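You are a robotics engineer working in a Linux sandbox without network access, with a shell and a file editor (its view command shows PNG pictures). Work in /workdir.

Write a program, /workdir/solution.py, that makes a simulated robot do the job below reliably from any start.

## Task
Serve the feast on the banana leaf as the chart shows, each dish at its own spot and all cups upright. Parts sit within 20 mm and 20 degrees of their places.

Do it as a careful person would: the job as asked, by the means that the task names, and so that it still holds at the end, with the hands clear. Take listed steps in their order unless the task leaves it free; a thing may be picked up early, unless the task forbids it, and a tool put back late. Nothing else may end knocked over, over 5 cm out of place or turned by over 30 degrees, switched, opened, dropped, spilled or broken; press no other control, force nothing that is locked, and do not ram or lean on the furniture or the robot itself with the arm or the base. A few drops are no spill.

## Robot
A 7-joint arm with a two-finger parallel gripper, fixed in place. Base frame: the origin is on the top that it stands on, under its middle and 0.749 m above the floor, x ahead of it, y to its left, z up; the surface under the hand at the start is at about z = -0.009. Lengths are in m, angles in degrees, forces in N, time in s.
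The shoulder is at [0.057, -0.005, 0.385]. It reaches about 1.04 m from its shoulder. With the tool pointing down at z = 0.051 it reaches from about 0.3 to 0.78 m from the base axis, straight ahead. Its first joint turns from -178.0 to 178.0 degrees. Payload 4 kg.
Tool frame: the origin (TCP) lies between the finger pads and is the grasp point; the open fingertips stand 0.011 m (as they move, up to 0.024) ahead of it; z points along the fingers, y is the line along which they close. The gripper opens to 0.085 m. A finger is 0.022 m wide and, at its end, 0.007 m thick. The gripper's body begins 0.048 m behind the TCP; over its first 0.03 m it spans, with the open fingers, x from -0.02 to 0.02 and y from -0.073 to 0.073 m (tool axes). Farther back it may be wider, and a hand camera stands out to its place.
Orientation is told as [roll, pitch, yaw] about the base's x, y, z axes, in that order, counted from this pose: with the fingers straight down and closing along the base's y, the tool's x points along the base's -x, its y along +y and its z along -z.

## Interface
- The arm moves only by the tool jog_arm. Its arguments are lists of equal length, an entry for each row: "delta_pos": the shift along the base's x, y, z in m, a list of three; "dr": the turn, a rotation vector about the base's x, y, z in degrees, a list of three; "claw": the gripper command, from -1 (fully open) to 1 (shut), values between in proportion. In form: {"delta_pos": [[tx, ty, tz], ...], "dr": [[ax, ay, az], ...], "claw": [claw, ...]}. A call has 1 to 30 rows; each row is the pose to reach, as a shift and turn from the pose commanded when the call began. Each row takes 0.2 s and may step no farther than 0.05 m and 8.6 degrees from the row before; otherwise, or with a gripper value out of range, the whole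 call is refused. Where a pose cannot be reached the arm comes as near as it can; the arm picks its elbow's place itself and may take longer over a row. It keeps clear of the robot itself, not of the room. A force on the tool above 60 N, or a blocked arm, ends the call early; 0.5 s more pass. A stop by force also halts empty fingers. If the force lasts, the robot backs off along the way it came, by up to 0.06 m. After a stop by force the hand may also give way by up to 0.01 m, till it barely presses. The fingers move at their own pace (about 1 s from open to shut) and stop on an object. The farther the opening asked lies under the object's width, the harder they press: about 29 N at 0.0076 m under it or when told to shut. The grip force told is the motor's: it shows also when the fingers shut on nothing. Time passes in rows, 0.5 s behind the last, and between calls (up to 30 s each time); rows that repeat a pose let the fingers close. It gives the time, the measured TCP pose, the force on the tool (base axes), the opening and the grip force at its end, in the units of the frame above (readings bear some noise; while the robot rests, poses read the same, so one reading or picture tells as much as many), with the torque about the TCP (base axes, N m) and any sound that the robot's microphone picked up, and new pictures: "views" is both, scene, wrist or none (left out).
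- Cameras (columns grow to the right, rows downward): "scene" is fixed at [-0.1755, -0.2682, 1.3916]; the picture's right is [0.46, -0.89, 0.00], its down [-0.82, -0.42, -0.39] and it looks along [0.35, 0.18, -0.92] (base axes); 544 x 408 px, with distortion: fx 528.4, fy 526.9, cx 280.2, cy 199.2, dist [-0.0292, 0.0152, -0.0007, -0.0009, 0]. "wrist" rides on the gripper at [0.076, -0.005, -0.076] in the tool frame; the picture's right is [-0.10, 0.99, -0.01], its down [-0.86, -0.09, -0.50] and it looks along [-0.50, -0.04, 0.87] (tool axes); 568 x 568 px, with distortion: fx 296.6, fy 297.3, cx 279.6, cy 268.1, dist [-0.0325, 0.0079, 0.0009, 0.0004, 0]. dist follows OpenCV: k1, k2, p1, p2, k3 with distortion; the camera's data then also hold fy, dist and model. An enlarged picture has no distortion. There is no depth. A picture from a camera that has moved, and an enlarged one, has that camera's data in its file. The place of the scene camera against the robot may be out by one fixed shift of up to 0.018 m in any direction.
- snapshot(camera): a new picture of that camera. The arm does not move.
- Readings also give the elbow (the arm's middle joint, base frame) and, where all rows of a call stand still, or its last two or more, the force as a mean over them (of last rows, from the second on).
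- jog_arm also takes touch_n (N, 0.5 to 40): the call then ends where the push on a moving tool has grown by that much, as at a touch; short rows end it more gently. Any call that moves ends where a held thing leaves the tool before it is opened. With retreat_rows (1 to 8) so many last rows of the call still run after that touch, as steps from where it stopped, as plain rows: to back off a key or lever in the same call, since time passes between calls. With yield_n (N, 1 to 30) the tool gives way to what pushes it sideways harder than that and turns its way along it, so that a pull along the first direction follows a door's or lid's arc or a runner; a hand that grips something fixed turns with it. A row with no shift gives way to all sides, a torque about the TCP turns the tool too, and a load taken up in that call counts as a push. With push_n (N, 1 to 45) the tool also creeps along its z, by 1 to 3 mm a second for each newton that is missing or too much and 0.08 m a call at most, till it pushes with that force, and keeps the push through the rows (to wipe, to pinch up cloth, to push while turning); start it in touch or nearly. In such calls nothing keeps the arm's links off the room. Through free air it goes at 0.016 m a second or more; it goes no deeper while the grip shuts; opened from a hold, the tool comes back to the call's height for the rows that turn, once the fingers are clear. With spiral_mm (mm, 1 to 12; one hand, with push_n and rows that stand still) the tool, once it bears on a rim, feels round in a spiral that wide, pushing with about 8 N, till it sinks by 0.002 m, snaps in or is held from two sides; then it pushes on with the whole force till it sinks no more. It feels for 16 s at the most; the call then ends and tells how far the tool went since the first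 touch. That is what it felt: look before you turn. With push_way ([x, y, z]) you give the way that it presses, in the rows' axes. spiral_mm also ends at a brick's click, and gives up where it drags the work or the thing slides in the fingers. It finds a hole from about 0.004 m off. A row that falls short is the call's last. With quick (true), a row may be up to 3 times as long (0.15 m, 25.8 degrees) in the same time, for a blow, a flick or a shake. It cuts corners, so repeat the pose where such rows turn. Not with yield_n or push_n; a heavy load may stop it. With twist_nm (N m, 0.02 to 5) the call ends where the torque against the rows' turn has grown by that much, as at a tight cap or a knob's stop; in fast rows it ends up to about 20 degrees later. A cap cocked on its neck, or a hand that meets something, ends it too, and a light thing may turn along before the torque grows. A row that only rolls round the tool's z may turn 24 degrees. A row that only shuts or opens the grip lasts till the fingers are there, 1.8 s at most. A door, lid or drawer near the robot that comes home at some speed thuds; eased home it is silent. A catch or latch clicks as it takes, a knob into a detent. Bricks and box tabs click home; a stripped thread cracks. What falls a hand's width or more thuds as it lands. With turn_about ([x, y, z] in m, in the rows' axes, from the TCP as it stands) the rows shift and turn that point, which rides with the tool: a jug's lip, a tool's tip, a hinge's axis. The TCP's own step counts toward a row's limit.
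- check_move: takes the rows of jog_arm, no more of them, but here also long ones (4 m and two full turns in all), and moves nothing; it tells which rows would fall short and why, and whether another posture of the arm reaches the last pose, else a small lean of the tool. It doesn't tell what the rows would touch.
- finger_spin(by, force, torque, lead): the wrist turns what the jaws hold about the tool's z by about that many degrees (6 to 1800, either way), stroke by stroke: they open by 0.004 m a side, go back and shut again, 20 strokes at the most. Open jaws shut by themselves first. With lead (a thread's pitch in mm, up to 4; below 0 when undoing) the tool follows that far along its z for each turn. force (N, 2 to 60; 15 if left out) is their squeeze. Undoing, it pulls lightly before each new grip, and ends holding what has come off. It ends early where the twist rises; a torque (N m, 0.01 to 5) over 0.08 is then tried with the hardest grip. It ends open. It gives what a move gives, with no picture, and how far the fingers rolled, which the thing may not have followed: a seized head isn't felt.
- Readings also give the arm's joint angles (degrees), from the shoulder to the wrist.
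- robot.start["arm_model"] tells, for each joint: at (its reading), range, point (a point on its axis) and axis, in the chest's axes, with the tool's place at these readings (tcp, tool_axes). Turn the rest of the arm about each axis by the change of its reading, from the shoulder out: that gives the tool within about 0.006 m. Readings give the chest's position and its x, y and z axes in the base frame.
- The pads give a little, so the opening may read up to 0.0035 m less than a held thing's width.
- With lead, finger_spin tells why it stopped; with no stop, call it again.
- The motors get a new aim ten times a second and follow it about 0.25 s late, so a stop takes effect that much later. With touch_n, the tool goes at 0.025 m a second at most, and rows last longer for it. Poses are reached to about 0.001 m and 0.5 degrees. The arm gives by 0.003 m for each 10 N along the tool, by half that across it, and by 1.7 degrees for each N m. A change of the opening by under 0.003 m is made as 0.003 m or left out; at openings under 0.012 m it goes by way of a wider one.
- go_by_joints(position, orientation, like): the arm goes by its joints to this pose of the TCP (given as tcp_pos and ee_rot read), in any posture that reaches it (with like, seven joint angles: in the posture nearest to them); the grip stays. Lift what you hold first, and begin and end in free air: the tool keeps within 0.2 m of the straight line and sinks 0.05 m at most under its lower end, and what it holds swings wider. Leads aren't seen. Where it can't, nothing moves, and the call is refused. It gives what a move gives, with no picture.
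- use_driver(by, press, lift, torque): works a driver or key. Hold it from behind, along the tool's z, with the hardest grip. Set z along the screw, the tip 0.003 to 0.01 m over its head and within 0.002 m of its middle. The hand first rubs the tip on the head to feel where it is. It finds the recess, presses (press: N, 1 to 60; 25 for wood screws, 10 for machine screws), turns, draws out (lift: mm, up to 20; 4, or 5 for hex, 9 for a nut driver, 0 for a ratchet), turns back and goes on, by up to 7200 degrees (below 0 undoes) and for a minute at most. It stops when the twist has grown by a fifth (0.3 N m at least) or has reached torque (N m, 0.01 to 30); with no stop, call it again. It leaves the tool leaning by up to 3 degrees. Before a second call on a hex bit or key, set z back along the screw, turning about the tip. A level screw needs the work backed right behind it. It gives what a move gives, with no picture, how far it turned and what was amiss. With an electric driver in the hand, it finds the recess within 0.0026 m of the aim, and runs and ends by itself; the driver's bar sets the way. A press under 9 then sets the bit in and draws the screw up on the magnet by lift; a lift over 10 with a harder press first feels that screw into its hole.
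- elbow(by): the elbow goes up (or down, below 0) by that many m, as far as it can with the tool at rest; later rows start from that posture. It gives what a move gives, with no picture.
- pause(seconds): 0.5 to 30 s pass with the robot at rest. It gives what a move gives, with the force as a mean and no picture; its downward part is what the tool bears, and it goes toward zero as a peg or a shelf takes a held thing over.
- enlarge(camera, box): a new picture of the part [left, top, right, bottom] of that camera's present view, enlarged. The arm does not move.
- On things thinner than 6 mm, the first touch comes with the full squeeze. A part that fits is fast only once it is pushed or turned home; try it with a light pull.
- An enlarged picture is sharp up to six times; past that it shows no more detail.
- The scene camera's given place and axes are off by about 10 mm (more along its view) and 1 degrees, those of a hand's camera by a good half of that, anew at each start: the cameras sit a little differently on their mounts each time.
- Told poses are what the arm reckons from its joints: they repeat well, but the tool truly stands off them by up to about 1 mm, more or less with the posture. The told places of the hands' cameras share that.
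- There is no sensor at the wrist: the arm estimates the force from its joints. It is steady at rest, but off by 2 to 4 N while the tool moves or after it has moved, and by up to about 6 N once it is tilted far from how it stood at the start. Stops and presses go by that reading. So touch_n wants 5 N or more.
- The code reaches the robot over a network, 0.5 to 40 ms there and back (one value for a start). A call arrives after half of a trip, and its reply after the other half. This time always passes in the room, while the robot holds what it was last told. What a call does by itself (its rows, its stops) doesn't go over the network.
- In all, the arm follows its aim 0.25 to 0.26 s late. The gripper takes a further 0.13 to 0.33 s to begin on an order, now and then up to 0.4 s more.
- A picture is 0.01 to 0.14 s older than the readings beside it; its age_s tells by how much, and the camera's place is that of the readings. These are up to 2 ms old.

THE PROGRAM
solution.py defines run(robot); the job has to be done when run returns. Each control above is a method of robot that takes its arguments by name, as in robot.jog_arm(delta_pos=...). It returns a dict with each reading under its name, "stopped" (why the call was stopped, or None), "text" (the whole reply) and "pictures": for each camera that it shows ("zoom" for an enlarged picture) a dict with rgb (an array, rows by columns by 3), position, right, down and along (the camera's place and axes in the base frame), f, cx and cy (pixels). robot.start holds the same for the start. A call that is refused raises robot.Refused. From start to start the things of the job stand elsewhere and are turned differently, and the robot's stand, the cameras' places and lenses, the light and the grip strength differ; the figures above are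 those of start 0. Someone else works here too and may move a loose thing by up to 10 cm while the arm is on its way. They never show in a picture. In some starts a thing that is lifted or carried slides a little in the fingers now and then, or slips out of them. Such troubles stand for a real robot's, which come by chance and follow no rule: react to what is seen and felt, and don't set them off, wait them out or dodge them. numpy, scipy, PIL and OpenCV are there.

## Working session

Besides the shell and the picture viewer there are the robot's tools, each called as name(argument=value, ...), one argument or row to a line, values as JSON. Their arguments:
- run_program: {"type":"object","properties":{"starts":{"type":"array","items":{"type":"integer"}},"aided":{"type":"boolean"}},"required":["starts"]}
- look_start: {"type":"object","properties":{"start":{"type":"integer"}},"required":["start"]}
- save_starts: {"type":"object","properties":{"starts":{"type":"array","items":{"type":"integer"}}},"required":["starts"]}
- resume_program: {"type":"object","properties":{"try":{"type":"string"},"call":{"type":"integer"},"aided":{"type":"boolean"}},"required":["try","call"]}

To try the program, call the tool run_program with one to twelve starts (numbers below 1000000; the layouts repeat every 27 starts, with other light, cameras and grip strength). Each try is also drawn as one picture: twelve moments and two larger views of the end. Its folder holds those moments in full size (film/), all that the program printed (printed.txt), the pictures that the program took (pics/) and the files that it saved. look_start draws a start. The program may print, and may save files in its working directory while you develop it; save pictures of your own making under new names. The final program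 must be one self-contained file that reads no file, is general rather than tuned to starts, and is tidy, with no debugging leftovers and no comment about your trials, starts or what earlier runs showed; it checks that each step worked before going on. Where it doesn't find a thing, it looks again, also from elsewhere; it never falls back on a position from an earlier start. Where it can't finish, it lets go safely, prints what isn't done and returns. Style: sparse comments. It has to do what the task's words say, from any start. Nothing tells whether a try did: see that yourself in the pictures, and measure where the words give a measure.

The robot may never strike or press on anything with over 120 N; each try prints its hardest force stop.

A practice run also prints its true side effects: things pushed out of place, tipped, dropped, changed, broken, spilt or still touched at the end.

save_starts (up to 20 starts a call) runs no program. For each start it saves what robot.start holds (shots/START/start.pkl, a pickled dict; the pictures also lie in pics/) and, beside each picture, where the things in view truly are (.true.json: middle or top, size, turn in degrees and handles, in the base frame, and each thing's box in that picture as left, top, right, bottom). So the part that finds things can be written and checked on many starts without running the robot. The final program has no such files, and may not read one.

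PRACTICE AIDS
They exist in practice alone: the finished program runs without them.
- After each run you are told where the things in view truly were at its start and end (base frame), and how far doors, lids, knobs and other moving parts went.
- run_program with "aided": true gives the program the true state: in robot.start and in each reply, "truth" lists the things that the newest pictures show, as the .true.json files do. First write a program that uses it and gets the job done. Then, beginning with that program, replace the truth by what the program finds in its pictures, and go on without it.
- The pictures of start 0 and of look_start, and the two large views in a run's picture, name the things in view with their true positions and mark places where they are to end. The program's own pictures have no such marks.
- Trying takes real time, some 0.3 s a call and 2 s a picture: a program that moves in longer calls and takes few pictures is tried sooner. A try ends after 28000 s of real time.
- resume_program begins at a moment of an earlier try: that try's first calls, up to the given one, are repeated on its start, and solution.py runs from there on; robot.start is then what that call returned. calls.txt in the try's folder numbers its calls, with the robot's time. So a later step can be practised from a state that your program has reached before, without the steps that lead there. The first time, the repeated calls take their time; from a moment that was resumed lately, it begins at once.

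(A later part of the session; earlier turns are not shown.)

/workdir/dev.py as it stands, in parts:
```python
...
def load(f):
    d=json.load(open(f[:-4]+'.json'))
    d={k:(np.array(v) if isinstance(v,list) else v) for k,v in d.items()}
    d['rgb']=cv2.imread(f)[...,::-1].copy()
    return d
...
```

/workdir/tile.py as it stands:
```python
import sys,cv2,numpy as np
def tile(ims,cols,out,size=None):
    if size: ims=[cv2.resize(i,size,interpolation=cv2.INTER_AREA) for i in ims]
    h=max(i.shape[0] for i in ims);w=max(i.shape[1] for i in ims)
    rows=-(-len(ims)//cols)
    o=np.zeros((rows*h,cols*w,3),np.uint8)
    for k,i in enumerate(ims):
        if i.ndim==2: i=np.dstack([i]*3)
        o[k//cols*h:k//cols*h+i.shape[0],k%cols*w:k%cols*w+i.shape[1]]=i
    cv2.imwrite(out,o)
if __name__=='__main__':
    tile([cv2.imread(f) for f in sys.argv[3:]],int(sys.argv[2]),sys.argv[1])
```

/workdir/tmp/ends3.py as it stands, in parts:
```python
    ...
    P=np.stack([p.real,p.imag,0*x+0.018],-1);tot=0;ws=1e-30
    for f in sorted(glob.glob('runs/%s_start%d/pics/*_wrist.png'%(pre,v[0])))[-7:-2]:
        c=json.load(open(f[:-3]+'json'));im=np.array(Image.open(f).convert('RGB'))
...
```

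```bash
cd /workdir; cat src/65_plan.py; cat src/99_dev.py
```

```text
# ---------------------------------------------------------------- planning a dish's way

TILTS = np.radians((0, 15, -15, 30, -30, 45, -45, -55, -65, 70, 90, -90, 110, -110, 125, -125, 140, -140))
PICK_PLAY, PLACE_PLAY, TIGHT_PLAY = 0.012, 0.007, 0.005
STRIDE, LANES = 0.018, 0.012 * np.arange(-11, 12)


def hold_on(shape, tilts):
    """The tool's poses against a carrier: a frame that looks down through the middle of the dish."""
    waist = shape.half[2] * (0.65 if shape.form == 'dome' else 1)
    slope = np.clip(abs(tilts), 1e-6, 1)
    depth = waist - 0.0035
    inset = np.clip((depth - 0.005 * np.cos(slope)) / np.sin(slope), 0.004, 0.011)
    bite = np.minimum((depth - inset * np.sin(slope)) / np.cos(slope), 0.01)
    contact = np.c_[np.sign(tilts) * (0.011 - inset), 0 * bite, tip_ahead(shape.width) - bite]
    return pose((shape.half[2] - waist) * Z, about(Y, -tilts)) @ pose(-contact)


def dish_gap(frames, points, bodies):
    """How near the points that ride with each frame come to the bodies."""
    placed = apply(frames.astype(np.float32), points.astype(np.float32))
    gaps = np.ones(placed.shape[:-1], np.float32)
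    low = placed[..., 2] < max((pos(frame)[2] + shape.half[2] for shape, frame in bodies), default=0) + 0.02
    near = placed[low]
    for shape, frame in bodies if len(near) else ():
        if norm(pos(frame) - np.clip(pos(frame), near.min(0), near.max(0))) < shape.radius + 0.03:
            gaps[low] = np.minimum(gaps[low], shape.distance(frame.astype(np.float32), near))
    return gaps.min(-1)


class Station:
    """The grips by which the hand can come to a dish in a given pose, and leave with it."""

    def __init__(self, pilot, shape, frame, play):
        self.shape, self.frame = shape, frame
        self.opening = min(shape.width + play * (1 + shape.is_cup * is_lying(frame)), FULL_OPEN)
        self.hand = hand_points(self.opening, 0.005)
        self.hull = hand_points(self.opening, 0.012)
        self.load = shape.points[::1 if shape.is_cup else 5] @ DOWN
        step = min(shape.period, np.pi) or np.pi / 12
        self.spin, self.tilt = np.array(list(product(np.arange(0, 6.28, step), TILTS))).T
        self.carrier = frame @ pose(0 * Z, about(Z, self.spin) @ DOWN)
        self.tool = self.carrier @ hold_on(shape, self.tilt)
        slope = np.arccos(np.clip(-self.tool[:, 2, 2], -1, 1))
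        self.cost = np.where(slope < shape.flattest, 0.5 * slope + 1.2 * slope ** 2, np.inf)
        self.cost += 4 * is_lying(frame) * abs(self.tool[:, 2, 1])
        self.mind_ground(pilot.room)
        self.up = np.tile(Z, (len(slope), 1))
        self.rise = pilot.room.level + TALLEST + 0.02 - apply(self.tool, self.hull)[..., 2].min(1)
        self.mind_room(pilot)
        self.mind_arm(pilot)

    @property
    def usable(self):
        return np.flatnonzero(np.isfinite(self.cost))

    def hover(self, k):
        return shifted(self.tool[k], self.up[k] * self.rise[k, None])

    def lane(self, k):
        """Poses of the tool and of the carrier on the way up."""
        lift = np.array([0, 0.12, 0.28, 0.5, 0.75, 1])[:, None] * (self.up[k] * self.rise[k, None])[:, None]
        return shifted(self.tool[k, None], lift), shifted(self.carrier[k, None], lift)

    def mind_ground(self, room):
        """Take the dish higher up where the board is in the fingers' way."""
        k = self.usable
        lifts = np.arange(0, min(self.shape.half[2] + (-0.002 if self.shape.is_soft else 0.003), 0.011), 0.0015)
        points, slack = apply(self.tool[k], self.hand), 0.05 * np.minimum(self.hand[:, 2], 0)
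        low = (points[..., 2] < room.level + 0.02).any(0) | (slack == 0)
        gaps = np.array([(room.ground_clearance(points[:, low] + lift * Z) + slack[low]).min(1) for lift in lifts])
        costs = tightness(gaps, 0.0025, 0.001) + 150 * lifts[:, None]
        if self.frame[2, 2] > (0.6 if self.shape.form == 'cube' else -0.9):
            costs[1:, self.tilt[k] != 0] = np.inf
        self.cost[k] += costs.min(0)
        self.tool[k] = shifted(self.tool[k], lifts[costs.argmin(0), None] * Z)
        self.hold = np.linalg.inv(self.carrier) @ self.tool

    def mind_room(self, pilot):
        """Choose how steeply each grip leaves: from under the robot's plate it has to back out."""
        k = self.usable
        lean = self.tool[k, :3, 2] / self.tool[k, 2:3, 2] - Z
        slants, costs = np.array([0, 1, 2]), []
        for slant in slants:
            self.up[k] = Z + slant * lean
            tools, carriers = self.lane(k)
            gap = np.minimum(pilot.fixed_gap(apply(tools, self.hull)).min((1, 2)),
                             body_clearance(apply(carriers[:, 1:], self.load)).min((1, 2)))
            costs.append(tightness(gap, 0.016, 0.003) + 0.2 * slant)
        self.up[k] = Z + slants[np.argmin(costs, 0), None] * lean
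        self.cost[k] += np.min(costs, 0)

    def mind_arm(self, pilot):
        self.cost[~within_reach(self.tool)] = np.inf
        k = self.usable
        if len(k):
            postures, real = pilot.arm.kinematics.postures(self.hover(k))
            effort = np.full(real.shape, np.inf)
            ways = self.lane(k)[0][np.nonzero(real)[0]][:, [5, 3, 0]]
            effort[real] = pilot.arm.kinematics.rehearse(postures[real], ways, pilot.room)[0]
            self.cost[k] += effort.min(1)

    def gaps(self, bodies, k):
        """How near the hand comes to the bodies with these grips, or the dish on a slanting way."""
        gaps = dish_gap(self.tool[k], self.hand, bodies)
        slanting = norm(self.up[k, :2]) > 0.01
        if slanting.any():
            tools, carriers = self.lane(k[slanting])
            load = dish_gap(carriers, self.load, bodies)
            gaps[slanting] = np.minimum(dish_gap(tools, self.hand, bodies),
                                        load + np.maximum(0, 0.006 - load[:, :1])).min(1)
        return gaps

    def costs(self, bodies):
        costs, k = self.cost.copy(), self.usable
        costs[k] += narrowness(self.gaps(bodies, k))
        return costs


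def narrowness(gaps):
    return tightness(gaps, 0.006, 0.001) + 0.1 * tightness(gaps, 0.02, 0)


class Spots:
    """The stations at the dishes' places on the leaf, and how served dishes hinder them."""

    def __init__(self, pilot, dishes):
        self.dishes, self.leaf = dishes, pilot.room.leaf
        self.stations = {dish: Station(pilot, dish.shape, dish.goal, PLACE_PLAY) for dish in dishes}
        self.costs = [np.array([station.costs([(other.shape, other.goal)] * (other is not dish)) for other in dishes])
                      for dish, station in self.stations.items()]

    def hardship(self, served):
        """The cost of the hardest spot, if the dishes other than these follow in the best order."""
        present = np.ones(len(self.dishes), bool)
        left = {k for k, dish in enumerate(self.dishes) if dish not in served}
        worst = 0.0
        while left:
            cost, last = min((self.costs[k][present].max(0).min(), k) for k in left)
            worst = max(worst, cost)
            left.remove(last)
            present[last] = False
        return worst


@dataclass
class Route:
    """One way to take a dish from one station to another: a grip at each, and the way between."""
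    source: Station
    take: int
    target: Station
    give: int
    way: np.ndarray

    @property
    def end(self):
        return self.target.carrier[self.give] @ self.source.hold[self.take]


def pairings(source, target, bodies):
    """Pairs of grips that hold the dish alike, with their costs: good ones first, but varied."""
    costs = source.costs(bodies)[:, None] + target.costs(bodies)
    costs += 0.08 * abs(to_polar(source.carrier)[:, 5:] - to_polar(target.carrier)[:, 5])
    costs[source.tilt[:, None] != target.tilt] = np.inf
    if source.shape.form == 'spindle':
        costs[source.spin[:, None] != target.spin] = np.inf
    rank, pairs = costs.copy(), []
    while len(pairs) < 60 and np.isfinite(rank).any():
        i, j = np.unravel_index(rank.argmin(), rank.shape)
        pairs.append((i, j, costs[i, j]))
        rank[i] += 0.15
        rank[:, j] += 0.15
        rank[i, j] = np.inf
    return pairs


def thread(costs):
    """The cheapest lane for each row of a table of costs, starting and ending in the middle one."""
    swerve = abs(LANES[:, None] - LANES)
    length = np.where(swerve < 1.5 * STRIDE, STRIDE + 0.4 * swerve ** 2 / STRIDE, np.inf)
    track, choices = [len(LANES) // 2], []
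    total = np.where(LANES == 0, 0, np.inf)
    for row in costs[:0:-1]:
        options = total + length * row
        total = options.min(1)
        choices.append(options.argmin(1))
    for choice in choices[::-1]:
        track.append(choice[track[-1]])
    return np.arange(len(track)), track


def carry(pilot, source, i, target, j, bodies, caution):
    """The cost and the way from over one station to over the other: low, and round the dishes rather than over."""
    room, best = pilot.room, (np.inf, None)
    lead = pose(0 * Z, rot(source.hold[i])) if is_lying(source.frame) else np.eye(4)
    # A cup that slides down must leave the fingers before it can scrape along and catch the leaf's edge.
    lowest = source.shape.half[2] + 0.014 if source.shape.is_cup else 0.02
    for height in (lowest, 0.05, 0.075, 0.13):
        if best[0] < 10 * height:
            break
        first, last = (shifted(end.carrier[k], end.up[k] * (room.level + height - pos(end.frame)[2]
                                                            + end.shape.under(rot(end.frame))))
                       for end, k in ((source, i), (target, j)))
        direct = joined(first[None], arc(first @ lead, last @ lead, STRIDE) @ lead.T)
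        carriers = shifted(direct[:, None], np.outer(LANES, unit(np.cross(Z, pos(last) - pos(first)))))
        tools = carriers @ source.hold[i]
        points = np.concatenate([apply(tools, source.hull), apply(carriers, source.load)], -2, dtype=np.float32)
        fixed = pilot.fixed_gap(points).min(-1)
        loose = np.min([dish_gap(tools, source.hull, bodies), dish_gap(carriers, source.load, bodies),
                        points[..., 2].min(-1) - room.level], 0)
        costs = (crowding(fixed, fixed[:, len(LANES) // 2], 0.025) + tightness(loose, 0.016, 0.008)
                 + np.where(within_reach(tools), 0, np.inf))
        beside = np.min([shape.distance(frame, pos(at_height(carriers, pos(frame)[2]))) for shape, frame in bodies], 0)
        risk = (np.clip(0.5 + (source.shape.radius - beside) / 0.02, 0, 1)
                + np.clip(room.off_board(pos(carriers)) / 0.06 + 0.3, 0, 1))
        track = thread(1 + 10 * np.minimum(costs, 1000) + caution * risk)
        cost = 10 * height + costs[track].max() + 0.005 * caution * risk[track].sum()
        best = min(best, (cost, tools[track]), key=lambda option: option[0])
    return best


def set_out(pilot, source, target, bodies):
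    """Plan the whole way of a dish and bring the hand over it; give the route, or None."""
    pairs = pairings(source, target, bodies)
    for batch, caution in ((pairs[:6], 8), (pairs[:24], 0), (pairs[24:], 0)):
        routes, costs, tails = [], [], []
        for i, j, cost in batch:
            effort, way = carry(pilot, source, i, target, j, bodies, caution)
            route = Route(source, i, target, j, way)
            if np.isfinite(effort) and dish_gap(route.end, target.hand, bodies) > 0.001:
                routes.append(route)
                costs.append(cost + effort)
                tails.append(joined(line(source.hover(i), source.tool[i]), line(source.tool[i], way[0]), way,
                                    line(way[-1], target.tool[j]), line(target.tool[j], target.hover(j))))
        if routes:
            steps = np.arange(max(map(len, tails)))
            chosen = pilot.travel(source.hover([route.take for route in routes]), np.array(costs),
                                  np.array([tail.take(steps, 0, mode='clip') for tail in tails]), source.opening)
            if chosen is not None:
                note('route', round(costs[chosen], 2), 'best', round(pairs[0][2], 2), 'tilt', round(np.degrees(source.tilt[routes[chosen].take])), 'z', pos(routes[chosen].way)[:, 2].max().round(3), 'gaps', source.gaps(bodies, np.array([routes[chosen].take])), target.gaps(bodies, np.array([routes[chosen].give])))  # DEV
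                return routes[chosen]
    return None




_run = run
LIMIT = 1400
PEEK = False
class Enough(BaseException): pass
def run(robot):
    import pickle, time
    log = [('start', {}, robot.start)]
    class Spy:
        start, Refused = robot.start, robot.Refused
        def __getattr__(self, name):
            def call(**kw):
                if len(log) > LIMIT: raise Enough()
                try:
                    r = getattr(robot, name)(**kw)
                except robot.Refused as e:
                    log.append((name, kw, {'refused': str(e)})); raise
                log.append((name, kw, r))
                return r
            return call
    import builtins
    out = open('dev.txt', 'w')
    t0 = time.time()
    def note(*a):
        out.write('[%d %.0fs] ' % (len(log) - 1, time.time() - t0) + ' '.join(map(str, a)) + '\n'); out.flush()
    globals()['note'] = note
    def keep(scout, name='first'):
        room = scout.room
        pickle.dump(dict(call=len(log) - 1, cal=scout.arm.calibration.values, white=scout.finder.white, chart=vars(room.chart),
                         room={k: v for k, v in vars(room).items() if k != 'chart'},
                         dishes=[(d.name, d.goal, d.frame, d.lost) for d in scout.dishes]), open(name + '.pkl', 'wb'))
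    globals()['keep'] = keep
    np.set_printoptions(precision=4, suppress=True, linewidth=200)
    try:
        _run(Spy())
    except Enough:
        print('DEV call limit')
    finally:
        note('end cpu', time.process_time())
        for _, _, r in log:
            for p in r.get('pictures', {}).values():
                p.pop('rgb', None)
        pickle.dump(log, open('log.pkl', 'wb'))
```

```bash
cd /workdir; cat > tmp/mont.py <<'E'
import sys,json
from PIL import Image,ImageDraw
run=sys.argv[1];ks=sys.argv[2:];S=330
W=Image.new('RGB',(4*S,S*((len(ks)+3)//4)))
for i,k in enumerate(ks):
    f='/workdir/runs/%s/pics/%s_wrist.'%(run,k);c=json.load(open(f+'json'))
    im=Image.open(f+'png').convert('RGB').resize((S,S),Image.LANCZOS);ImageDraw.Draw(im).text((5,5),k+' '+str(c['position']),fill=(255,0,0));W.paste(im,(S*(i%4),S*(i//4)))
W.save('/workdir/tmp/e1.png')
E
python3 tmp/mont.py 053_start857 411 414 416 418 420 422 427 429 431 433 2556 2593; sed -n 340,396p runs/053_start857/calls.txt | sed 's/ s jog_arm//; s/ s go_by_joints/ J/' | tr '\n' '|'
```

```text
340 761.0|341 761.8|342 762.5|343 763.2|344 767.7|345 772.2|346 773.0|347 773.7|348 774.4|349 777.7|350 778.8|351 780.3|352 781.0|353 787.6|354 791.5|355 792.2|356 793.1|357 797.4|358 798.5|359 800.4|360 801.1|361 801.8|362 803.0|363 803.7|364 804.4|365 809.1|366 813.4|367 814.1|368 819.3|369 820.0|370 825.7|371 826.4|372 831.5|373 832.3|374 837.4|375 838.1|376 869.3|377 871.6 J|378 873.9|379 874.6|380 879.8|381 880.5|382 885.2|383 885.9|384 891.0|385 891.8|386 926.0|387 928.5|388 938.8 J|389 941.5|390 943.8|391 944.6 J|392 947.3|393 958.6|394 961.4|395 962.2 J|396 964.9|
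```

View /workdir/tmp/e1.png

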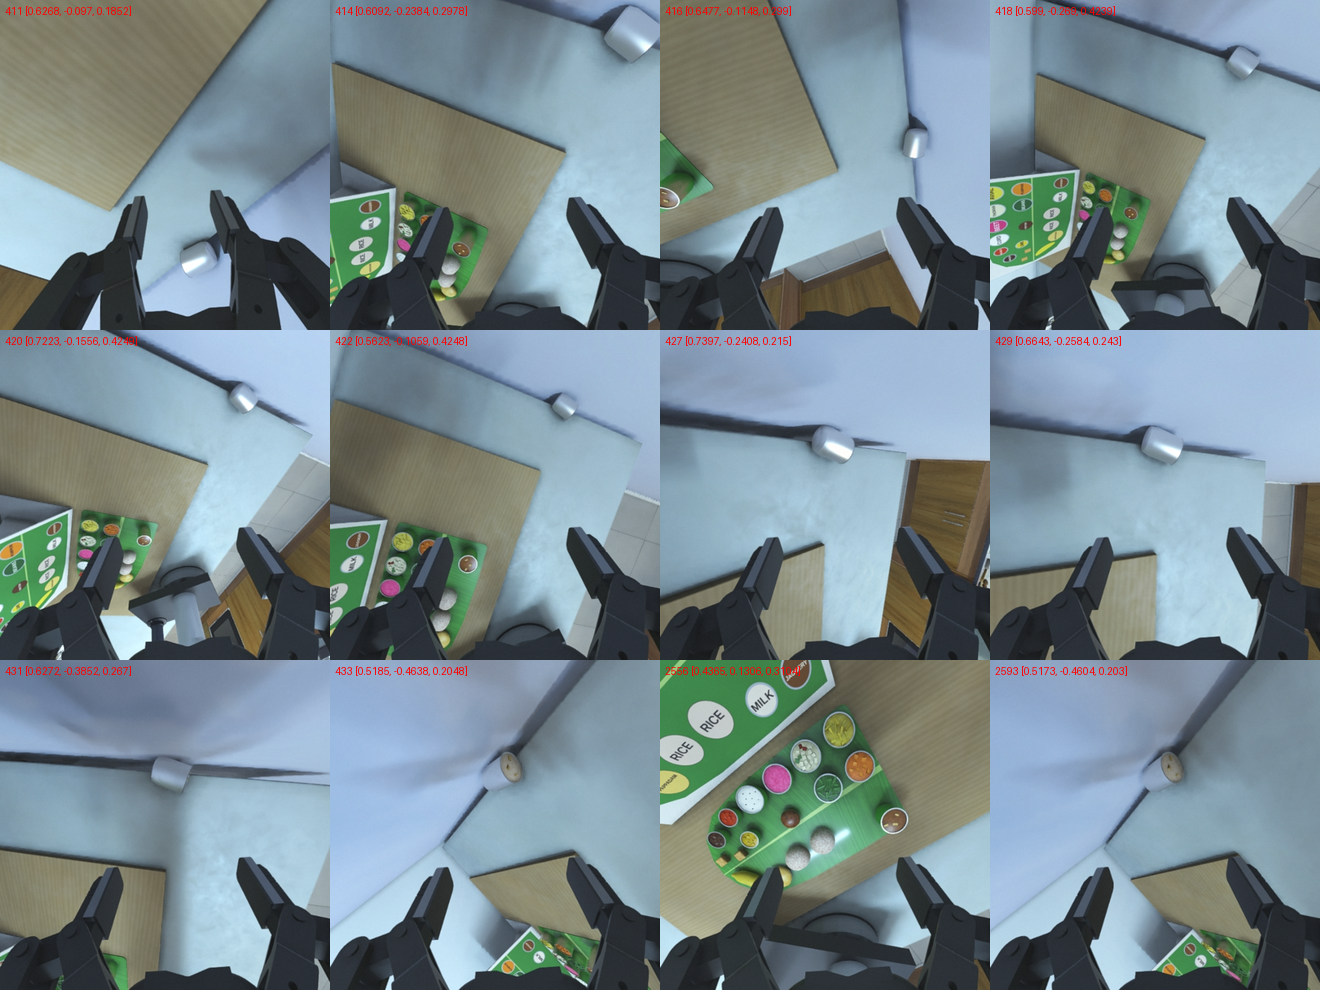

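```bash
cd /workdir; ls runs/053_start846/pics | grep wrist.png | tr '\n' ' ' | sed 's/_wrist.png//g' | cut -c170-; python3 - <<'E'
import json,glob
for f in sorted(glob.glob('/workdir/runs/053_start846/pics/*_wrist.json'))[-40:]:
    c=json.load(open(f))
    if c['position'][1]<-0.3: print(f[-14:-11],c['position'],c['along'])
E
sed -n 345,370p runs/053_start857/calls.txt | tr '\n' '|' | sed 's/ s jog_arm//g'; grep -h -A6 -E "route.*tilt (70|-?90|-?110|-?125|-?140)" runs/0[34]*/dev.txt | grep -E "route|held|SLIP|PICK" | cut -c1-110 | grep -v chunk | tail -40
```

```text
28 238 241 251 254 264 267 277 279 290 292 342 345 377 381 383 420 424 433 435 437 439 441 444 446 448 451 453 457 468 470 481 485 487 490 492 494 496 500 502 504 506 517 521 530 533 535 537 540 543 545 547 
383 [0.2185, -0.5763, 0.207] [-0.0597, 0.1632, -0.9848]
424 [0.4267, -0.629, 0.1784] [-0.0208, 0.4513, -0.8921]
433 [0.4251, -0.6298, 0.178] [-0.0146, 0.4525, -0.8917]
435 [0.3624, -0.5816, 0.3025] [0.0497, 0.3966, -0.9167]
437 [0.4732, -0.5111, 0.3023] [-0.3446, 0.1448, -0.9275]
439 [0.3363, -0.5995, 0.4273] [0.0492, 0.402, -0.9143]
441 [0.439, -0.4912, 0.4361] [-0.1963, 0.1377, -0.9708]
444 [0.4121, -0.4506, 0.427] [-0.1361, 0.0363, -0.9901]
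446 [0.3445, -0.4415, 0.2186] [0.1572, -0.2911, -0.9437]
448 [0.3207, -0.5144, 0.2431] [0.2443, 0.0276, -0.9693]
451 [0.5312, -0.5371, 0.237] [-0.5708, 0.1312, -0.8106]
453 [0.4119, -0.5917, 0.2686] [0.13, 0.3449, -0.9296]
457 [0.4227, -0.6505, 0.1856] [-0.0144, 0.3651, -0.9308]
468 [0.4655, -0.4145, 0.1782] [-0.4165, 0.0569, -0.9073]
470 [0.502, -0.4167, 0.1098] [-0.9317, 0.1055, -0.3475]
481 [0.5026, -0.4165, 0.1092] [-0.9335, 0.1039, -0.3433]
485 [0.3427, -0.4499, 0.3021] [0.0042, 0.3965, -0.9181]
487 [0.4441, -0.3685, 0.3018] [-0.3541, 0.1121, -0.9285]
490 [0.319, -0.4704, 0.4279] [0.0019, 0.3982, -0.9173]
492 [0.4831, -0.4435, 0.4282] [-0.3787, 0.337, -0.862]
494 [0.3782, -0.3145, 0.4279] [-0.1301, 0.026, -0.9912]
496 [0.2383, -0.3948, 0.2178] [0.8427, 0.0767, -0.5329]
500 [0.3294, -0.4934, 0.254] [0.1042, 0.5674, -0.8169]
502 [0.4811, -0.3277, 0.2546] [-0.4695, -0.069, -0.8802]
504 [0.5236, -0.4723, 0.2422] [-0.5902, 0.4681, -0.6576]
506 [0.5192, -0.4186, 0.1265] [-0.8538, 0.0941, -0.512]
517 [0.3804, -0.3925, 0.2161] [0.4424, -0.2339, -0.8658]
521 [0.4064, -0.4872, 0.1843] [-0.0055, 0.4167, -0.909]
345 772.2|346 773.0|347 773.7|348 774.4|349 777.7|350 778.8|351 780.3|352 781.0|353 787.6|354 791.5|355 792.2|356 793.1|357 797.4|358 798.5|359 800.4|360 801.1|361 801.8|362 803.0|363 803.7|364 804.4|365 809.1|366 813.4|367 814.1|368 819.3|369 820.0|370 825.7|[322 1267s] route 2.69 best 1.39 tilt -110 z 0.177 gaps [0.0053] [0.0719]
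[327 1274s] PICK FAILED ginger None 0.0444 27.1 (np.float64(0.0008203927277955363), np.float64(0.0075956984346
[391 1730s] route 9.66 best 9.31 tilt -125 z 0.064 gaps [0.0279] [1.]
[397 1739s] held milk payasam 0.0452 0.0402 0.0447 17.8
[401 1720s] route 2.71 best 2.21 tilt -125 z 0.097 gaps [0.0139] [0.0455]
[517 2102s] route 5.06 best 4.23 tilt -110 z 0.124 gaps [0.0141] [0.0515]
[522 2112s] held curd 0.0527 0.0477 0.0525 18.0
[523 2113s] CARRY STOP stopped in row 5: the held thing left the tool; the commanded pose is now the measured 
[533 2118s] SLIPPED curd None [0.2748 0.4197 0.095 ]
[583 2331s] route 3.26 best 2.68 tilt 125 z 0.095 gaps [0.0125] [0.0147]
[600 2384s] route 3.18 best 2.68 tilt -125 z 0.095 gaps [0.0125] [0.0429]
[638 2410s] PICK FAILED mango None 0.03 0.0 (np.float64(0.0007941458339423126), np.float64(0.00846213161050132
[463 1214s] route 5.85 best 5.33 tilt 90 z 0.097 gaps [0.0088] [1.]
[468 1223s] held avial 0.0497 0.0447 0.0495 38.8
[579 2399s] route 2.28 best 2.08 tilt -110 z 0.07 gaps [0.006] [1.]
[584 2407s] held lime 0.0379 0.0329 0.0384 18.9
[612 2566s] route 0.32 best 0.12 tilt -90 z 0.068 gaps [1.] [1.]
[617 2572s] held milk payasam 0.0483 0.0433 0.0467 18.3
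[350 1123s] route 1.86 best 1.18 tilt -90 z 0.095 gaps [0.0068] [0.052]
[355 1131s] held beans 0.0469 0.0419 0.0447 17.7
[466 1447s] route 1.7 best 1.2 tilt 90 z 0.086 gaps [0.0042] [0.0817]
[495 1806s] route 3.0 best 2.25 tilt -110 z 0.099 gaps [0.0604] [0.0362]
[500 1818s] held beans 0.0481 0.0431 0.0476 19.3
[598 1907s] route 8.54 best 8.04 tilt 140 z 0.091 gaps [0.0011] [1.]
[603 1916s] held thoran 0.0496 0.0446 0.0488 34.1
[309 1054s] route 1.0 best 0.42 tilt 90 z 0.085 gaps [0.0074] [0.0619]
[362 1181s] route 1.01 best 0.44 tilt 90 z 0.085 gaps [0.0065] [0.0619]
[259 1063s] route 0.53 best 0.12 tilt -90 z 0.067 gaps [1.] [1.]
[264 1070s] held milk payasam 0.0483 0.0433 0.0468 18.3
[419 1027s] route 8.62 best 8.28 tilt -125 z 0.062 gaps [0.0275] [1.]
[424 1035s] held milk payasam 0.0453 -4.0 -0.5 33.6
[406 899s] route 1.85 best 1.32 tilt -90 z 0.085 gaps [0.0043] [1.]
[502 1015s] route 1.52 best 0.98 tilt 90 z 0.086 gaps [0.0048] [1.]
[407 1043s] route 0.67 best 0.19 tilt -90 z 0.067 gaps [1.] [1.]
[411 1047s] held milk payasam 0.0484 -4.0 -1.8 14.1
[421 1072s] route 4.67 best 4.03 tilt 125 z 0.084 gaps [0.0222] [1.]
[426 1079s] held milk payasam 0.0453 -4.0 -1.4 18.6
[478 1251s] route 0.72 best 0.16 tilt -90 z 0.09 gaps [1.] [1.]
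[482 1256s] held milk payasam 0.0482 -4.0 -1.0 30.1
```

```bash
cd /workdir; cmp solution.py tmp/final_052.py && echo same; python3 - <<'E'
import json
from PIL import Image,ImageDraw
L=[('857','398'),('857','401'),('857','411'),('846','424'),('846','433'),('846','457'),('846','470'),('846','481')];S=340
W=Image.new('RGB',(4*S,2*S))
for i,(r,k) in enumerate(L):
    f='/workdir/runs/053_start%s/pics/%s_wrist.'%(r,k)
    im=Image.open(f+'png').convert('RGB').resize((S,S),Image.LANCZOS);ImageDraw.Draw(im).text((5,5),r+' '+k,fill=(255,0,0));W.paste(im,(S*(i%4),S*(i//4)))
W.save('/workdir/tmp/e1.png')
E
```

```text
same
```

View /workdir/tmp/e1.png

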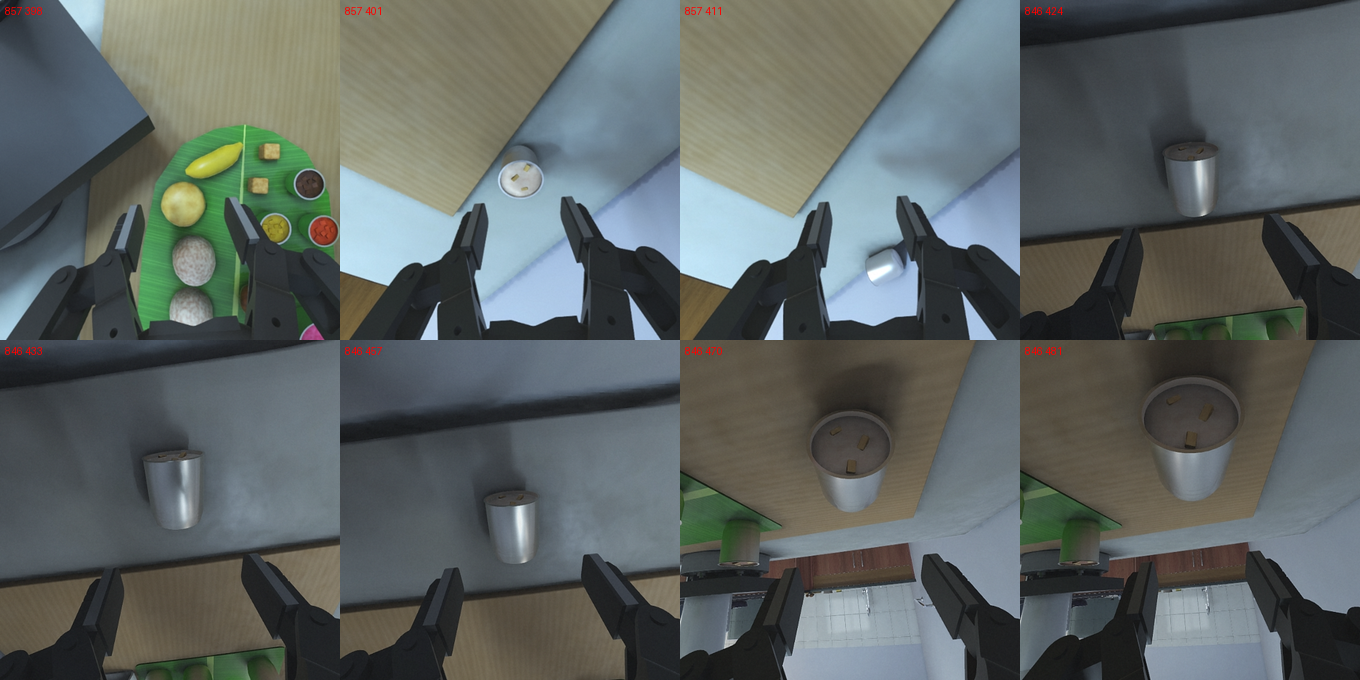

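```bash
cd /workdir; cat > tmp/probe.py <<'E'
import numpy as np
def show(r):
    print({k: r.get(k) for k in ('t', 'tcp_pos', 'ee_rot', 'ft_force', 'gripper_width', 'gripper_force', 'stopped')})
    for t in r.get('truth') or []:
        if 'milk' in t['name']: print('  ', {k: t[k] for k in t if k not in ('box', 'name')})
def run(robot):
    print(robot.start['text'][:500])
    show(robot.start)
    show(robot.snapshot(camera='wrist'))
E
cp tmp/probe.py solution.py
```

```text
(no output)
```

resume_program(
  try="053_start857",
  call=358,
  aided=true,
)

```text
start 857: the program ran to its end; ended at 799 s after 1 calls; force stops 0; side effects: sadya palada is still touched; picture: runs/054_start857/film.png
truly, at the start (base frame, m): thoran cup middle [0.224, 0.432, 0.024], turned 170.0 degrees; curd relish cup middle [0.115, 0.418, 0.024], turned 0.0 degrees; beetroot relish cup middle [0.638, 0.14, 0.024], turned 58.0 degrees; avial cup middle [0.569, -0.126, 0.024], turned -108.0 degrees; fried bean cup middle [0.393, -0.066, 0.024], turned 97.0 degrees; pumpkin curry cup middle [0.1, 0.327, 0.024], turned -119.0 degrees; ginger pickle cup middle [0.678, 0.024, 0.021], turned 67.0 degrees; mango pickle cup middle [0.128, 0.528, 0.021], turned -11.0 degrees; lime pickle cup middle [0.501, -0.06, 0.021], turned 48.0 degrees; jaggery payasam tumbler middle [0.164, 0.293, 0.038], turned -79.0 degrees; milk payasam tumbler middle [0.627, -0.179, 0.024], turned 148.0 degrees; red rice mound middle [-0.112, 0.268, 0.021], turned -163.0 degrees; red rice mound middle [0.349, 0.226, 0.029], turned 58.0 degrees; small pappadam middle [0.485, -0.214, 0.018], turned -16.0 degrees; rice fritter middle [0.034, 0.254, 0.023], turned -68.0 degrees; jaggery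 banana chunk middle [-0.073, 0.375, 0.018], turned -93.0 degrees
truly, at the end (base frame, m): thoran cup middle [0.455, 0.178, 0.025], turned 140.0 degrees; curd relish cup middle [0.363, 0.259, 0.025], turned -43.0 degrees; beetroot relish cup middle [0.409, 0.218, 0.025], turned 76.0 degrees; avial cup middle [0.503, 0.136, 0.025], turned -72.0 degrees; fried bean cup middle [0.415, 0.131, 0.025], turned 75.0 degrees; pumpkin curry cup middle [0.461, 0.089, 0.025], turned 156.0 degrees; ginger pickle cup middle [0.267, 0.317, 0.023], turned 128.0 degrees; mango pickle cup middle [0.318, 0.297, 0.023], turned -46.0 degrees; lime pickle cup middle [0.283, 0.256, 0.023], turned 117.0 degrees; jaggery payasam tumbler middle [0.393, 0.012, 0.038], turned -140.0 degrees; milk payasam tumbler middle [0.627, -0.179, 0.024], turned 148.0 degrees; red rice mound middle [0.26, 0.159, 0.029], turned 86.0 degrees; red rice mound middle [0.309, 0.117, 0.029], turned 46.0 degrees; small pappadam middle [0.2, 0.189, 0.02], turned 56.0 degrees; rice fritter middle [0.341, 0.188, 0.025], turned -112.0 degrees; jaggery banana chunk middle [0.214, 0.311, 0.02], turned -129.0 degrees
t: 798.5
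tcp_pos: [0.6273, -0.1762, 0.0341]
ee_rot: [-0.1, -0.2, -89.9]
ft_force: [-0.6, 2.4, 0.7]
mean force: [-0.31, 1.89, -0.09]
ft_torque: [-0.26, -0.15, 0.01]
gripper_width: 0.0424
gripper_force: 23.8
joint angles: [-11.8, 63.9, 10.9, 73.0, -13.7, 44.4, 116.5]
elbow: [0.4291, -0.083, 0.5689]
joints allow a turn about the tool's z of: [320.0, -100.0]
chest position: [-0.0001, 0.0002, 0.3849]
chest axes: [[1.0, 0.0, 0.0], [0.0, 1.0, 0.0], [0.0, 0.0, 1.0]]
{'t': 798.5, 'tcp_pos': [0.6273, -0.1762, 0.0341], 'ee_rot': [-0.1, -0.2, -89.9], 'ft_force': [-0.6, 2.4, 0.7], 'gripper_width': 0.0424, 'gripper_force': 23.8, 'stopped': None}
   {'centre': [0.627, -0.179, 0.024], 'size': [0.044, 0.044, 0.052], 'yaw': 148.0, 'tilt': 0, 'foot_top_z': [-0.002, 0.05]}
{'t': None, 'tcp_pos': None, 'ee_rot': None, 'ft_force': None, 'gripper_width': None, 'gripper_force': None, 'stopped': None}
   {'centre': [0.627, -0.179, 0.024], 'size': [0.044, 0.044, 0.052], 'yaw': 148.0, 'tilt': 0, 'foot_top_z': [-0.002, 0.05]}
```

resume_program(
  try="053_start857",
  call=359,
  aided=true,
)

```text
start 857: the program ran to its end; ended at 800 s after 1 calls; force stops 0; side effects: sadya palada is still touched; picture: runs/055_start857/film.png
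truly, at the start (base frame, m): thoran cup middle [0.224, 0.432, 0.024], turned 170.0 degrees; curd relish cup middle [0.115, 0.418, 0.024], turned 0.0 degrees; beetroot relish cup middle [0.638, 0.14, 0.024], turned 58.0 degrees; avial cup middle [0.569, -0.126, 0.024], turned -108.0 degrees; fried bean cup middle [0.393, -0.066, 0.024], turned 97.0 degrees; pumpkin curry cup middle [0.1, 0.327, 0.024], turned -119.0 degrees; ginger pickle cup middle [0.678, 0.024, 0.021], turned 67.0 degrees; mango pickle cup middle [0.128, 0.528, 0.021], turned -11.0 degrees; lime pickle cup middle [0.501, -0.06, 0.021], turned 48.0 degrees; jaggery payasam tumbler middle [0.164, 0.293, 0.038], turned -79.0 degrees; milk payasam tumbler middle [0.627, -0.179, 0.024], turned 148.0 degrees; red rice mound middle [-0.112, 0.268, 0.021], turned -163.0 degrees; red rice mound middle [0.349, 0.226, 0.029], turned 58.0 degrees; small pappadam middle [0.485, -0.214, 0.018], turned -16.0 degrees; rice fritter middle [0.034, 0.254, 0.023], turned -68.0 degrees; jaggery banana chunk middle [-0.073, 0.375, 0.018], turned -93.0 degrees
truly, at the end (base frame, m): thoran cup middle [0.455, 0.178, 0.025], turned 140.0 degrees; curd relish cup middle [0.363, 0.259, 0.025], turned -43.0 degrees; beetroot relish cup middle [0.409, 0.218, 0.025], turned 76.0 degrees; avial cup middle [0.503, 0.136, 0.025], turned -72.0 degrees; fried bean cup middle [0.415, 0.131, 0.025], turned 75.0 degrees; pumpkin curry cup middle [0.461, 0.089, 0.025], turned 156.0 degrees; ginger pickle cup middle [0.267, 0.317, 0.023], turned 128.0 degrees; mango pickle cup middle [0.318, 0.297, 0.023], turned -46.0 degrees; lime pickle cup middle [0.283, 0.256, 0.023], turned 117.0 degrees; jaggery payasam tumbler middle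 [0.393, 0.012, 0.038], turned -140.0 degrees; milk payasam tumbler middle [0.628, -0.179, 0.09], turned 148.0 degrees; red rice mound middle [0.26, 0.159, 0.029], turned 86.0 degrees; red rice mound middle [0.309, 0.117, 0.029], turned 46.0 degrees; small pappadam middle [0.2, 0.189, 0.02], turned 56.0 degrees; rice fritter middle [0.341, 0.188, 0.025], turned -112.0 degrees; jaggery banana chunk middle [0.214, 0.311, 0.02], turned -129.0 degrees
t: 800.3
tcp_pos: [0.6276, -0.1768, 0.0995]
ee_rot: [0.0, 0.3, -89.9]
ft_force: [0.3, -0.3, -3.4]
ft_torque: [0.15, -0.08, 0.1]
gripper_width: 0.0424
gripper_force: 24.0
joint angles: [-12.1, 57.5, 10.8, 73.0, -12.1, 50.6, 115.8]
elbow: [0.4061, -0.08, 0.6098]
joints allow a turn about the tool's z of: [320.0, -100.0]
chest position: [-0.0001, 0.0002, 0.3849]
chest axes: [[1.0, 0.0, 0.0], [0.0, 1.0, 0.0], [0.0, 0.0, 1.0]]
{'t': 800.3, 'tcp_pos': [0.6276, -0.1768, 0.0995], 'ee_rot': [0.0, 0.3, -89.9], 'ft_force': [0.3, -0.3, -3.4], 'gripper_width': 0.0424, 'gripper_force': 24.0, 'stopped': None}
   {'centre': [0.628, -0.179, 0.09], 'size': [0.044, 0.044, 0.052], 'yaw': 148.0, 'tilt': 0, 'foot_top_z': [0.063, 0.116]}
{'t': None, 'tcp_pos': None, 'ee_rot': None, 'ft_force': None, 'gripper_width': None, 'gripper_force': None, 'stopped': None}
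   {'centre': [0.628, -0.179, 0.09], 'size': [0.044, 0.044, 0.052], 'yaw': 148.0, 'tilt': 0, 'foot_top_z': [0.063, 0.116]}
```

resume_program(
  try="053_start857",
  call=361,
  aided=true,
)

```text
start 857: the program ran to its end; ended at 802 s after 1 calls; force stops 0; side effects: none; picture: runs/056_start857/film.png
truly, at the start (base frame, m): thoran cup middle [0.224, 0.432, 0.024], turned 170.0 degrees; curd relish cup middle [0.115, 0.418, 0.024], turned 0.0 degrees; beetroot relish cup middle [0.638, 0.14, 0.024], turned 58.0 degrees; avial cup middle [0.569, -0.126, 0.024], turned -108.0 degrees; fried bean cup middle [0.393, -0.066, 0.024], turned 97.0 degrees; pumpkin curry cup middle [0.1, 0.327, 0.024], turned -119.0 degrees; ginger pickle cup middle [0.678, 0.024, 0.021], turned 67.0 degrees; mango pickle cup middle [0.128, 0.528, 0.021], turned -11.0 degrees; lime pickle cup middle [0.501, -0.06, 0.021], turned 48.0 degrees; jaggery payasam tumbler middle [0.164, 0.293, 0.038], turned -79.0 degrees; milk payasam tumbler middle [0.627, -0.179, 0.024], turned 148.0 degrees; red rice mound middle [-0.112, 0.268, 0.021], turned -163.0 degrees; red rice mound middle [0.349, 0.226, 0.029], turned 58.0 degrees; small pappadam middle [0.485, -0.214, 0.018], turned -16.0 degrees; rice fritter middle [0.034, 0.254, 0.023], turned -68.0 degrees; jaggery banana chunk middle [-0.073, 0.375, 0.018], turned -93.0 degrees
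truly, at the end (base frame, m): thoran cup middle [0.455, 0.178, 0.025], turned 140.0 degrees; curd relish cup middle [0.363, 0.259, 0.025], turned -43.0 degrees; beetroot relish cup middle [0.409, 0.218, 0.025], turned 76.0 degrees; avial cup middle [0.503, 0.136, 0.025], turned -72.0 degrees; fried bean cup middle [0.415, 0.131, 0.025], turned 75.0 degrees; pumpkin curry cup middle [0.461, 0.089, 0.025], turned 156.0 degrees; ginger pickle cup middle [0.267, 0.317, 0.023], turned 128.0 degrees; mango pickle cup middle [0.318, 0.297, 0.023], turned -46.0 degrees; lime pickle cup middle [0.283, 0.256, 0.023], turned 117.0 degrees; jaggery payasam tumbler middle [0.393, 0.012, 0.038], turned -140.0 degrees; milk payasam tumbler middle [0.657, -0.372, 0.019], turned -56.0 degrees; red rice mound middle [0.26, 0.159, 0.029], turned 86.0 degrees; red rice mound middle [0.309, 0.117, 0.029], turned 46.0 degrees; small pappadam middle [0.2, 0.189, 0.02], turned 56.0 degrees; rice fritter middle [0.341, 0.188, 0.025], turned -112.0 degrees; jaggery banana chunk middle [0.214, 0.311, 0.02], turned -129.0 degrees
t: 801.8
tcp_pos: [0.628, -0.1768, 0.099]
ee_rot: [0.1, 0.3, -89.9]
ft_force: [2.4, 0.2, -1.1]
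mean force: [2.4, 0.19, -1.11]
ft_torque: [0.11, 0.15, 0.1]
gripper_width: 0.0396
gripper_force: 0.1
joint angles: [-12.2, 57.6, 10.7, 73.0, -12.2, 50.5, 115.8]
elbow: [0.4071, -0.08, 0.6099]
joints allow a turn about the tool's z of: [320.0, -100.0]
chest position: [-0.0001, 0.0002, 0.3849]
chest axes: [[1.0, 0.0, 0.0], [0.0, 1.0, 0.0], [0.0, 0.0, 1.0]]
{'t': 801.8, 'tcp_pos': [0.628, -0.1768, 0.099], 'ee_rot': [0.1, 0.3, -89.9], 'ft_force': [2.4, 0.2, -1.1], 'gripper_width': 0.0396, 'gripper_force': 0.1, 'stopped': None}
   {'centre': [0.657, -0.372, 0.019], 'size': [0.044, 0.044, 0.052], 'yaw': -56.0, 'tilt': 89, 'foot_top_z': [-0.011, 0.05]}
{'t': None, 'tcp_pos': None, 'ee_rot': None, 'ft_force': None, 'gripper_width': None, 'gripper_force': None, 'stopped': None}
   {'centre': [0.657, -0.372, 0.019], 'size': [0.044, 0.044, 0.052], 'yaw': -56.0, 'tilt': 89, 'foot_top_z': [-0.011, 0.05]}
```

```bash
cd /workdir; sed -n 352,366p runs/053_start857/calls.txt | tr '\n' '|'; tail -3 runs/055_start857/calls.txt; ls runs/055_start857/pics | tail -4
```

```text
352 781.0 s jog_arm|353 787.6 s jog_arm|354 791.5 s jog_arm|355 792.2 s jog_arm|356 793.1 s jog_arm|357 797.4 s jog_arm|358 798.5 s jog_arm|359 800.4 s jog_arm|360 801.1 s jog_arm|361 801.8 s jog_arm|362 803.0 s jog_arm|363 803.7 s jog_arm|364 804.4 s jog_arm|365 809.1 s jog_arm|366 813.4 s jog_arm|358 798.5 s jog_arm
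359 800.3 s jog_arm
360 800.3 s snapshot
408_wrist.json
408_wrist.png
```

```bash
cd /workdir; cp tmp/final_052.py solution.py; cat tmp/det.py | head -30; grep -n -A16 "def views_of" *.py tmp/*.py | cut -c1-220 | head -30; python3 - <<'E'
import glob,re
from collections import defaultdict
d=defaultdict(list)
for f in sorted(glob.glob('/workdir/runs/0[3-5]*/first.pkl')):
    r=f.split('/')[-2];d[int(r.split('start')[1])%27].append(r.replace('_start',':'))
print({k:d[k][-2:] for k in sorted(d)})
E
```

```text
import sys;sys.path.insert(0,'/workdir')
from dev import *
import time
S=source();globals().update({k:v for k,v in S.items() if k[0]!='_'})
KEY={'thoran':'thoran','curd':'curd','beet':'beet','avial':'avial','fried bean':'beans','pumpkin':'pumpkin','ginger':'ginger','mango':'mango','lime':'lime','jaggery pay':'jaggery payasam','milk':'milk payasam','mound':'rice','papp':'pappadam','fritter':'fritter','chunk':'chunk','small banana':'banana'}
def nm(t): return next((v for k,v in KEY.items() if k in t['name']),None)
SH={m[0]:m[1] for m in MENU}
def one(run):
    t0=time.time();V,cal,room,white,icons=setting(run,S);T=truth_of(run)
    shapes={k:Shape(f,np.array(s)*room.scale/1000) for k,(f,*s) in SHAPES.items()};inv={v:k for k,v in shapes.items()}
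    F=Finder(room,white);G=F.search(V,list(shapes.values()))
    return run,T,[(inv[g.shape],g.frame,g.merit,g.tone) for g in G],time.time()-t0
if __name__=='__main__':
    from multiprocessing import Pool
    cv2.setNumThreads(0)
    pickle.dump(Pool(2).map(one,runs_surveyed()),open('tmp/det.pkl','wb'))
dev.py:26:def views_of(run,S,values=None,upto=10**9,since=1):
dev.py-27-    V=[];L=log_of(run);cal=S['Calibration'](S['Kinematics'](L[0][2]))
dev.py-28-    if values is not None: cal.values=values
dev.py-29-    for k,(n,kw,r) in enumerate(L):
dev.py-30-        if since<=k<=upto and 'wrist' in r.get('pictures',{}):
dev.py-31-            p=r['pictures']['wrist'];p['rgb']=cv2.imread(p['file'])[...,::-1].copy()
dev.py-32-            v=S['View'](r,cal);v.call=k;v.reply=r;V.append(v)
dev.py-33-    return V,cal
dev.py-34-def runs_surveyed(): return sorted(glob.glob('/workdir/runs/01[12]_*'))
dev.py-35-def truth_of(run,upto=10**9):
dev.py-36-    T=[]
dev.py-37-    for n,kw,r in log_of(run)[:upto]:
dev.py-38-        for t in r.get('truth',[]) or []:
dev.py-39-            if not any(o['name']==t['name'] and np.linalg.norm(np.subtract(o.get('centre',o.get('top')),t.get('centre',t.get('top'))))<0.01 for o in T): T.append(t)
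dev.py-40-    return T
dev.py-41-def survey(run,S,upto=10**9):
dev.py-42-    V,cal=views_of(run,S,upto=upto);f=run+'/cal.pkl'
{1: ['040:352', '049:352'], 2: ['038:299', '040:353'], 3: ['040:354', '041:354'], 5: ['030:221'], 6: ['037:276', '038:276'], 7: ['040:358', '049:358'], 8: ['040:359', '041:359'], 9: ['040:360', '049:360'], 10: ['030:226'], 11: ['034:281'], 12: ['051:822'], 13: ['040:364', '041:364'], 14: ['040:365', '041:365'], 16: ['040:556', '051:232'], 19: ['045:829', '049:829'], 20: ['043:371', '051:371'], 21: ['040:372', '041:372'], 24: ['037:240', '038:321'], 25: ['037:241', '038:322']}
```

```bash
cd /workdir; sed -n 1,25p dev.py | cut -c1-200; sed -n 41,60p dev.py | cut -c1-220; ls -d runs/01[12]_* | sed 's/runs.//; s/_start/:/' | tr '\n' ' '; ls runs/0[12]*/first.pkl | cut -d/ -f2 | sed 's/_start/:/' | tr '\n' ' '; nproc
```

```text
import json,glob,cv2,numpy as np,os
from tile import tile
np.set_printoptions(precision=4,suppress=True,linewidth=200)
def load(f):
    d=json.load(open(f[:-4]+'.json'))
    d={k:(np.array(v) if isinstance(v,list) else v) for k,v in d.items()}
    d['rgb']=cv2.imread(f)[...,::-1].copy()
    return d
def pics(run,kind='wrist'):
    return [load(f) for f in sorted(glob.glob(f'{run}/pics/*{kind}.png'))]
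def truth(s):
    return json.load(open(f'/workdir/shots/{s%27}/pics/000_scene.true.json'))['things']
import pickle
def source(*extra):
    g={'note':print,'__name__':'__main__'}
    for f in sorted(glob.glob(__import__('os').environ.get('SRC','/workdir/src')+'/[0-8]*.py'))+list(extra):
        exec(compile(open(f).read(),f,'exec'),g)
    return g
def log_of(run):
    L=pickle.load(open(run+'/log.pkl','rb'))
    for kind in ('wrist','zoom'):
        fs=iter(sorted(glob.glob(f'{run}/pics/*{kind}.png'),key=lambda f:int(os.path.basename(f).split('_')[0])))
        for n,kw,r in L:
            if kind in r.get('pictures',{}): r['pictures'][kind]['file']=next(fs,None)
    return L
def survey(run,S,upto=10**9):
    V,cal=views_of(run,S,upto=upto);f=run+'/cal.pkl'
    if not os.path.exists(f):
        pts=cal.adjust(V);pickle.dump((cal.values,pts),open(f,'wb'))
    cal.values,pts=pickle.load(open(f,'rb'))
    for v,F in zip(V,cal.cameras(V)): v.frame=F
    return V,cal,pts
def setting(run,S,upto=10**9):
    V,cal,pts=survey(run,S,upto);room=S['Room']();room.chart=S['Chart'](V,pts);f=run+'/room.pkl'
    if not os.path.exists(f):
        white,outline,icons=room.chart.read(V);room.measure(V,outline)
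        pickle.dump((white,[vars(i) for i in icons],{k:v for k,v in vars(room).items() if k!='chart'}),open(f,'wb'))
    white,ic,d=pickle.load(open(f,'rb'));vars(room).update(d)
    return V,cal,room,white,[S['Icon'](**i) for i in ic]
011:217 011:229 011:230 011:236 012:222 012:223 012:225 012:227 012:231 012:233 012:239 012:240 012:241 012:242 013:216 013:218 013:219 013:220 019:216 019:218 019:219 025:216 025:218 025:219 025:220 025:221 025:226 026:217 026:225 026:227 026:229 026:230 026:236 026:240 026:241 027:220 027:221 027:222 027:223 027:224 027:226 027:228 027:231 027:232 027:233 027:234 027:235 028:217 028:218 028:237 028:238 028:239 028:241 028:242 029:219 029:220 029:222 029:228 029:232 029:235 2
```

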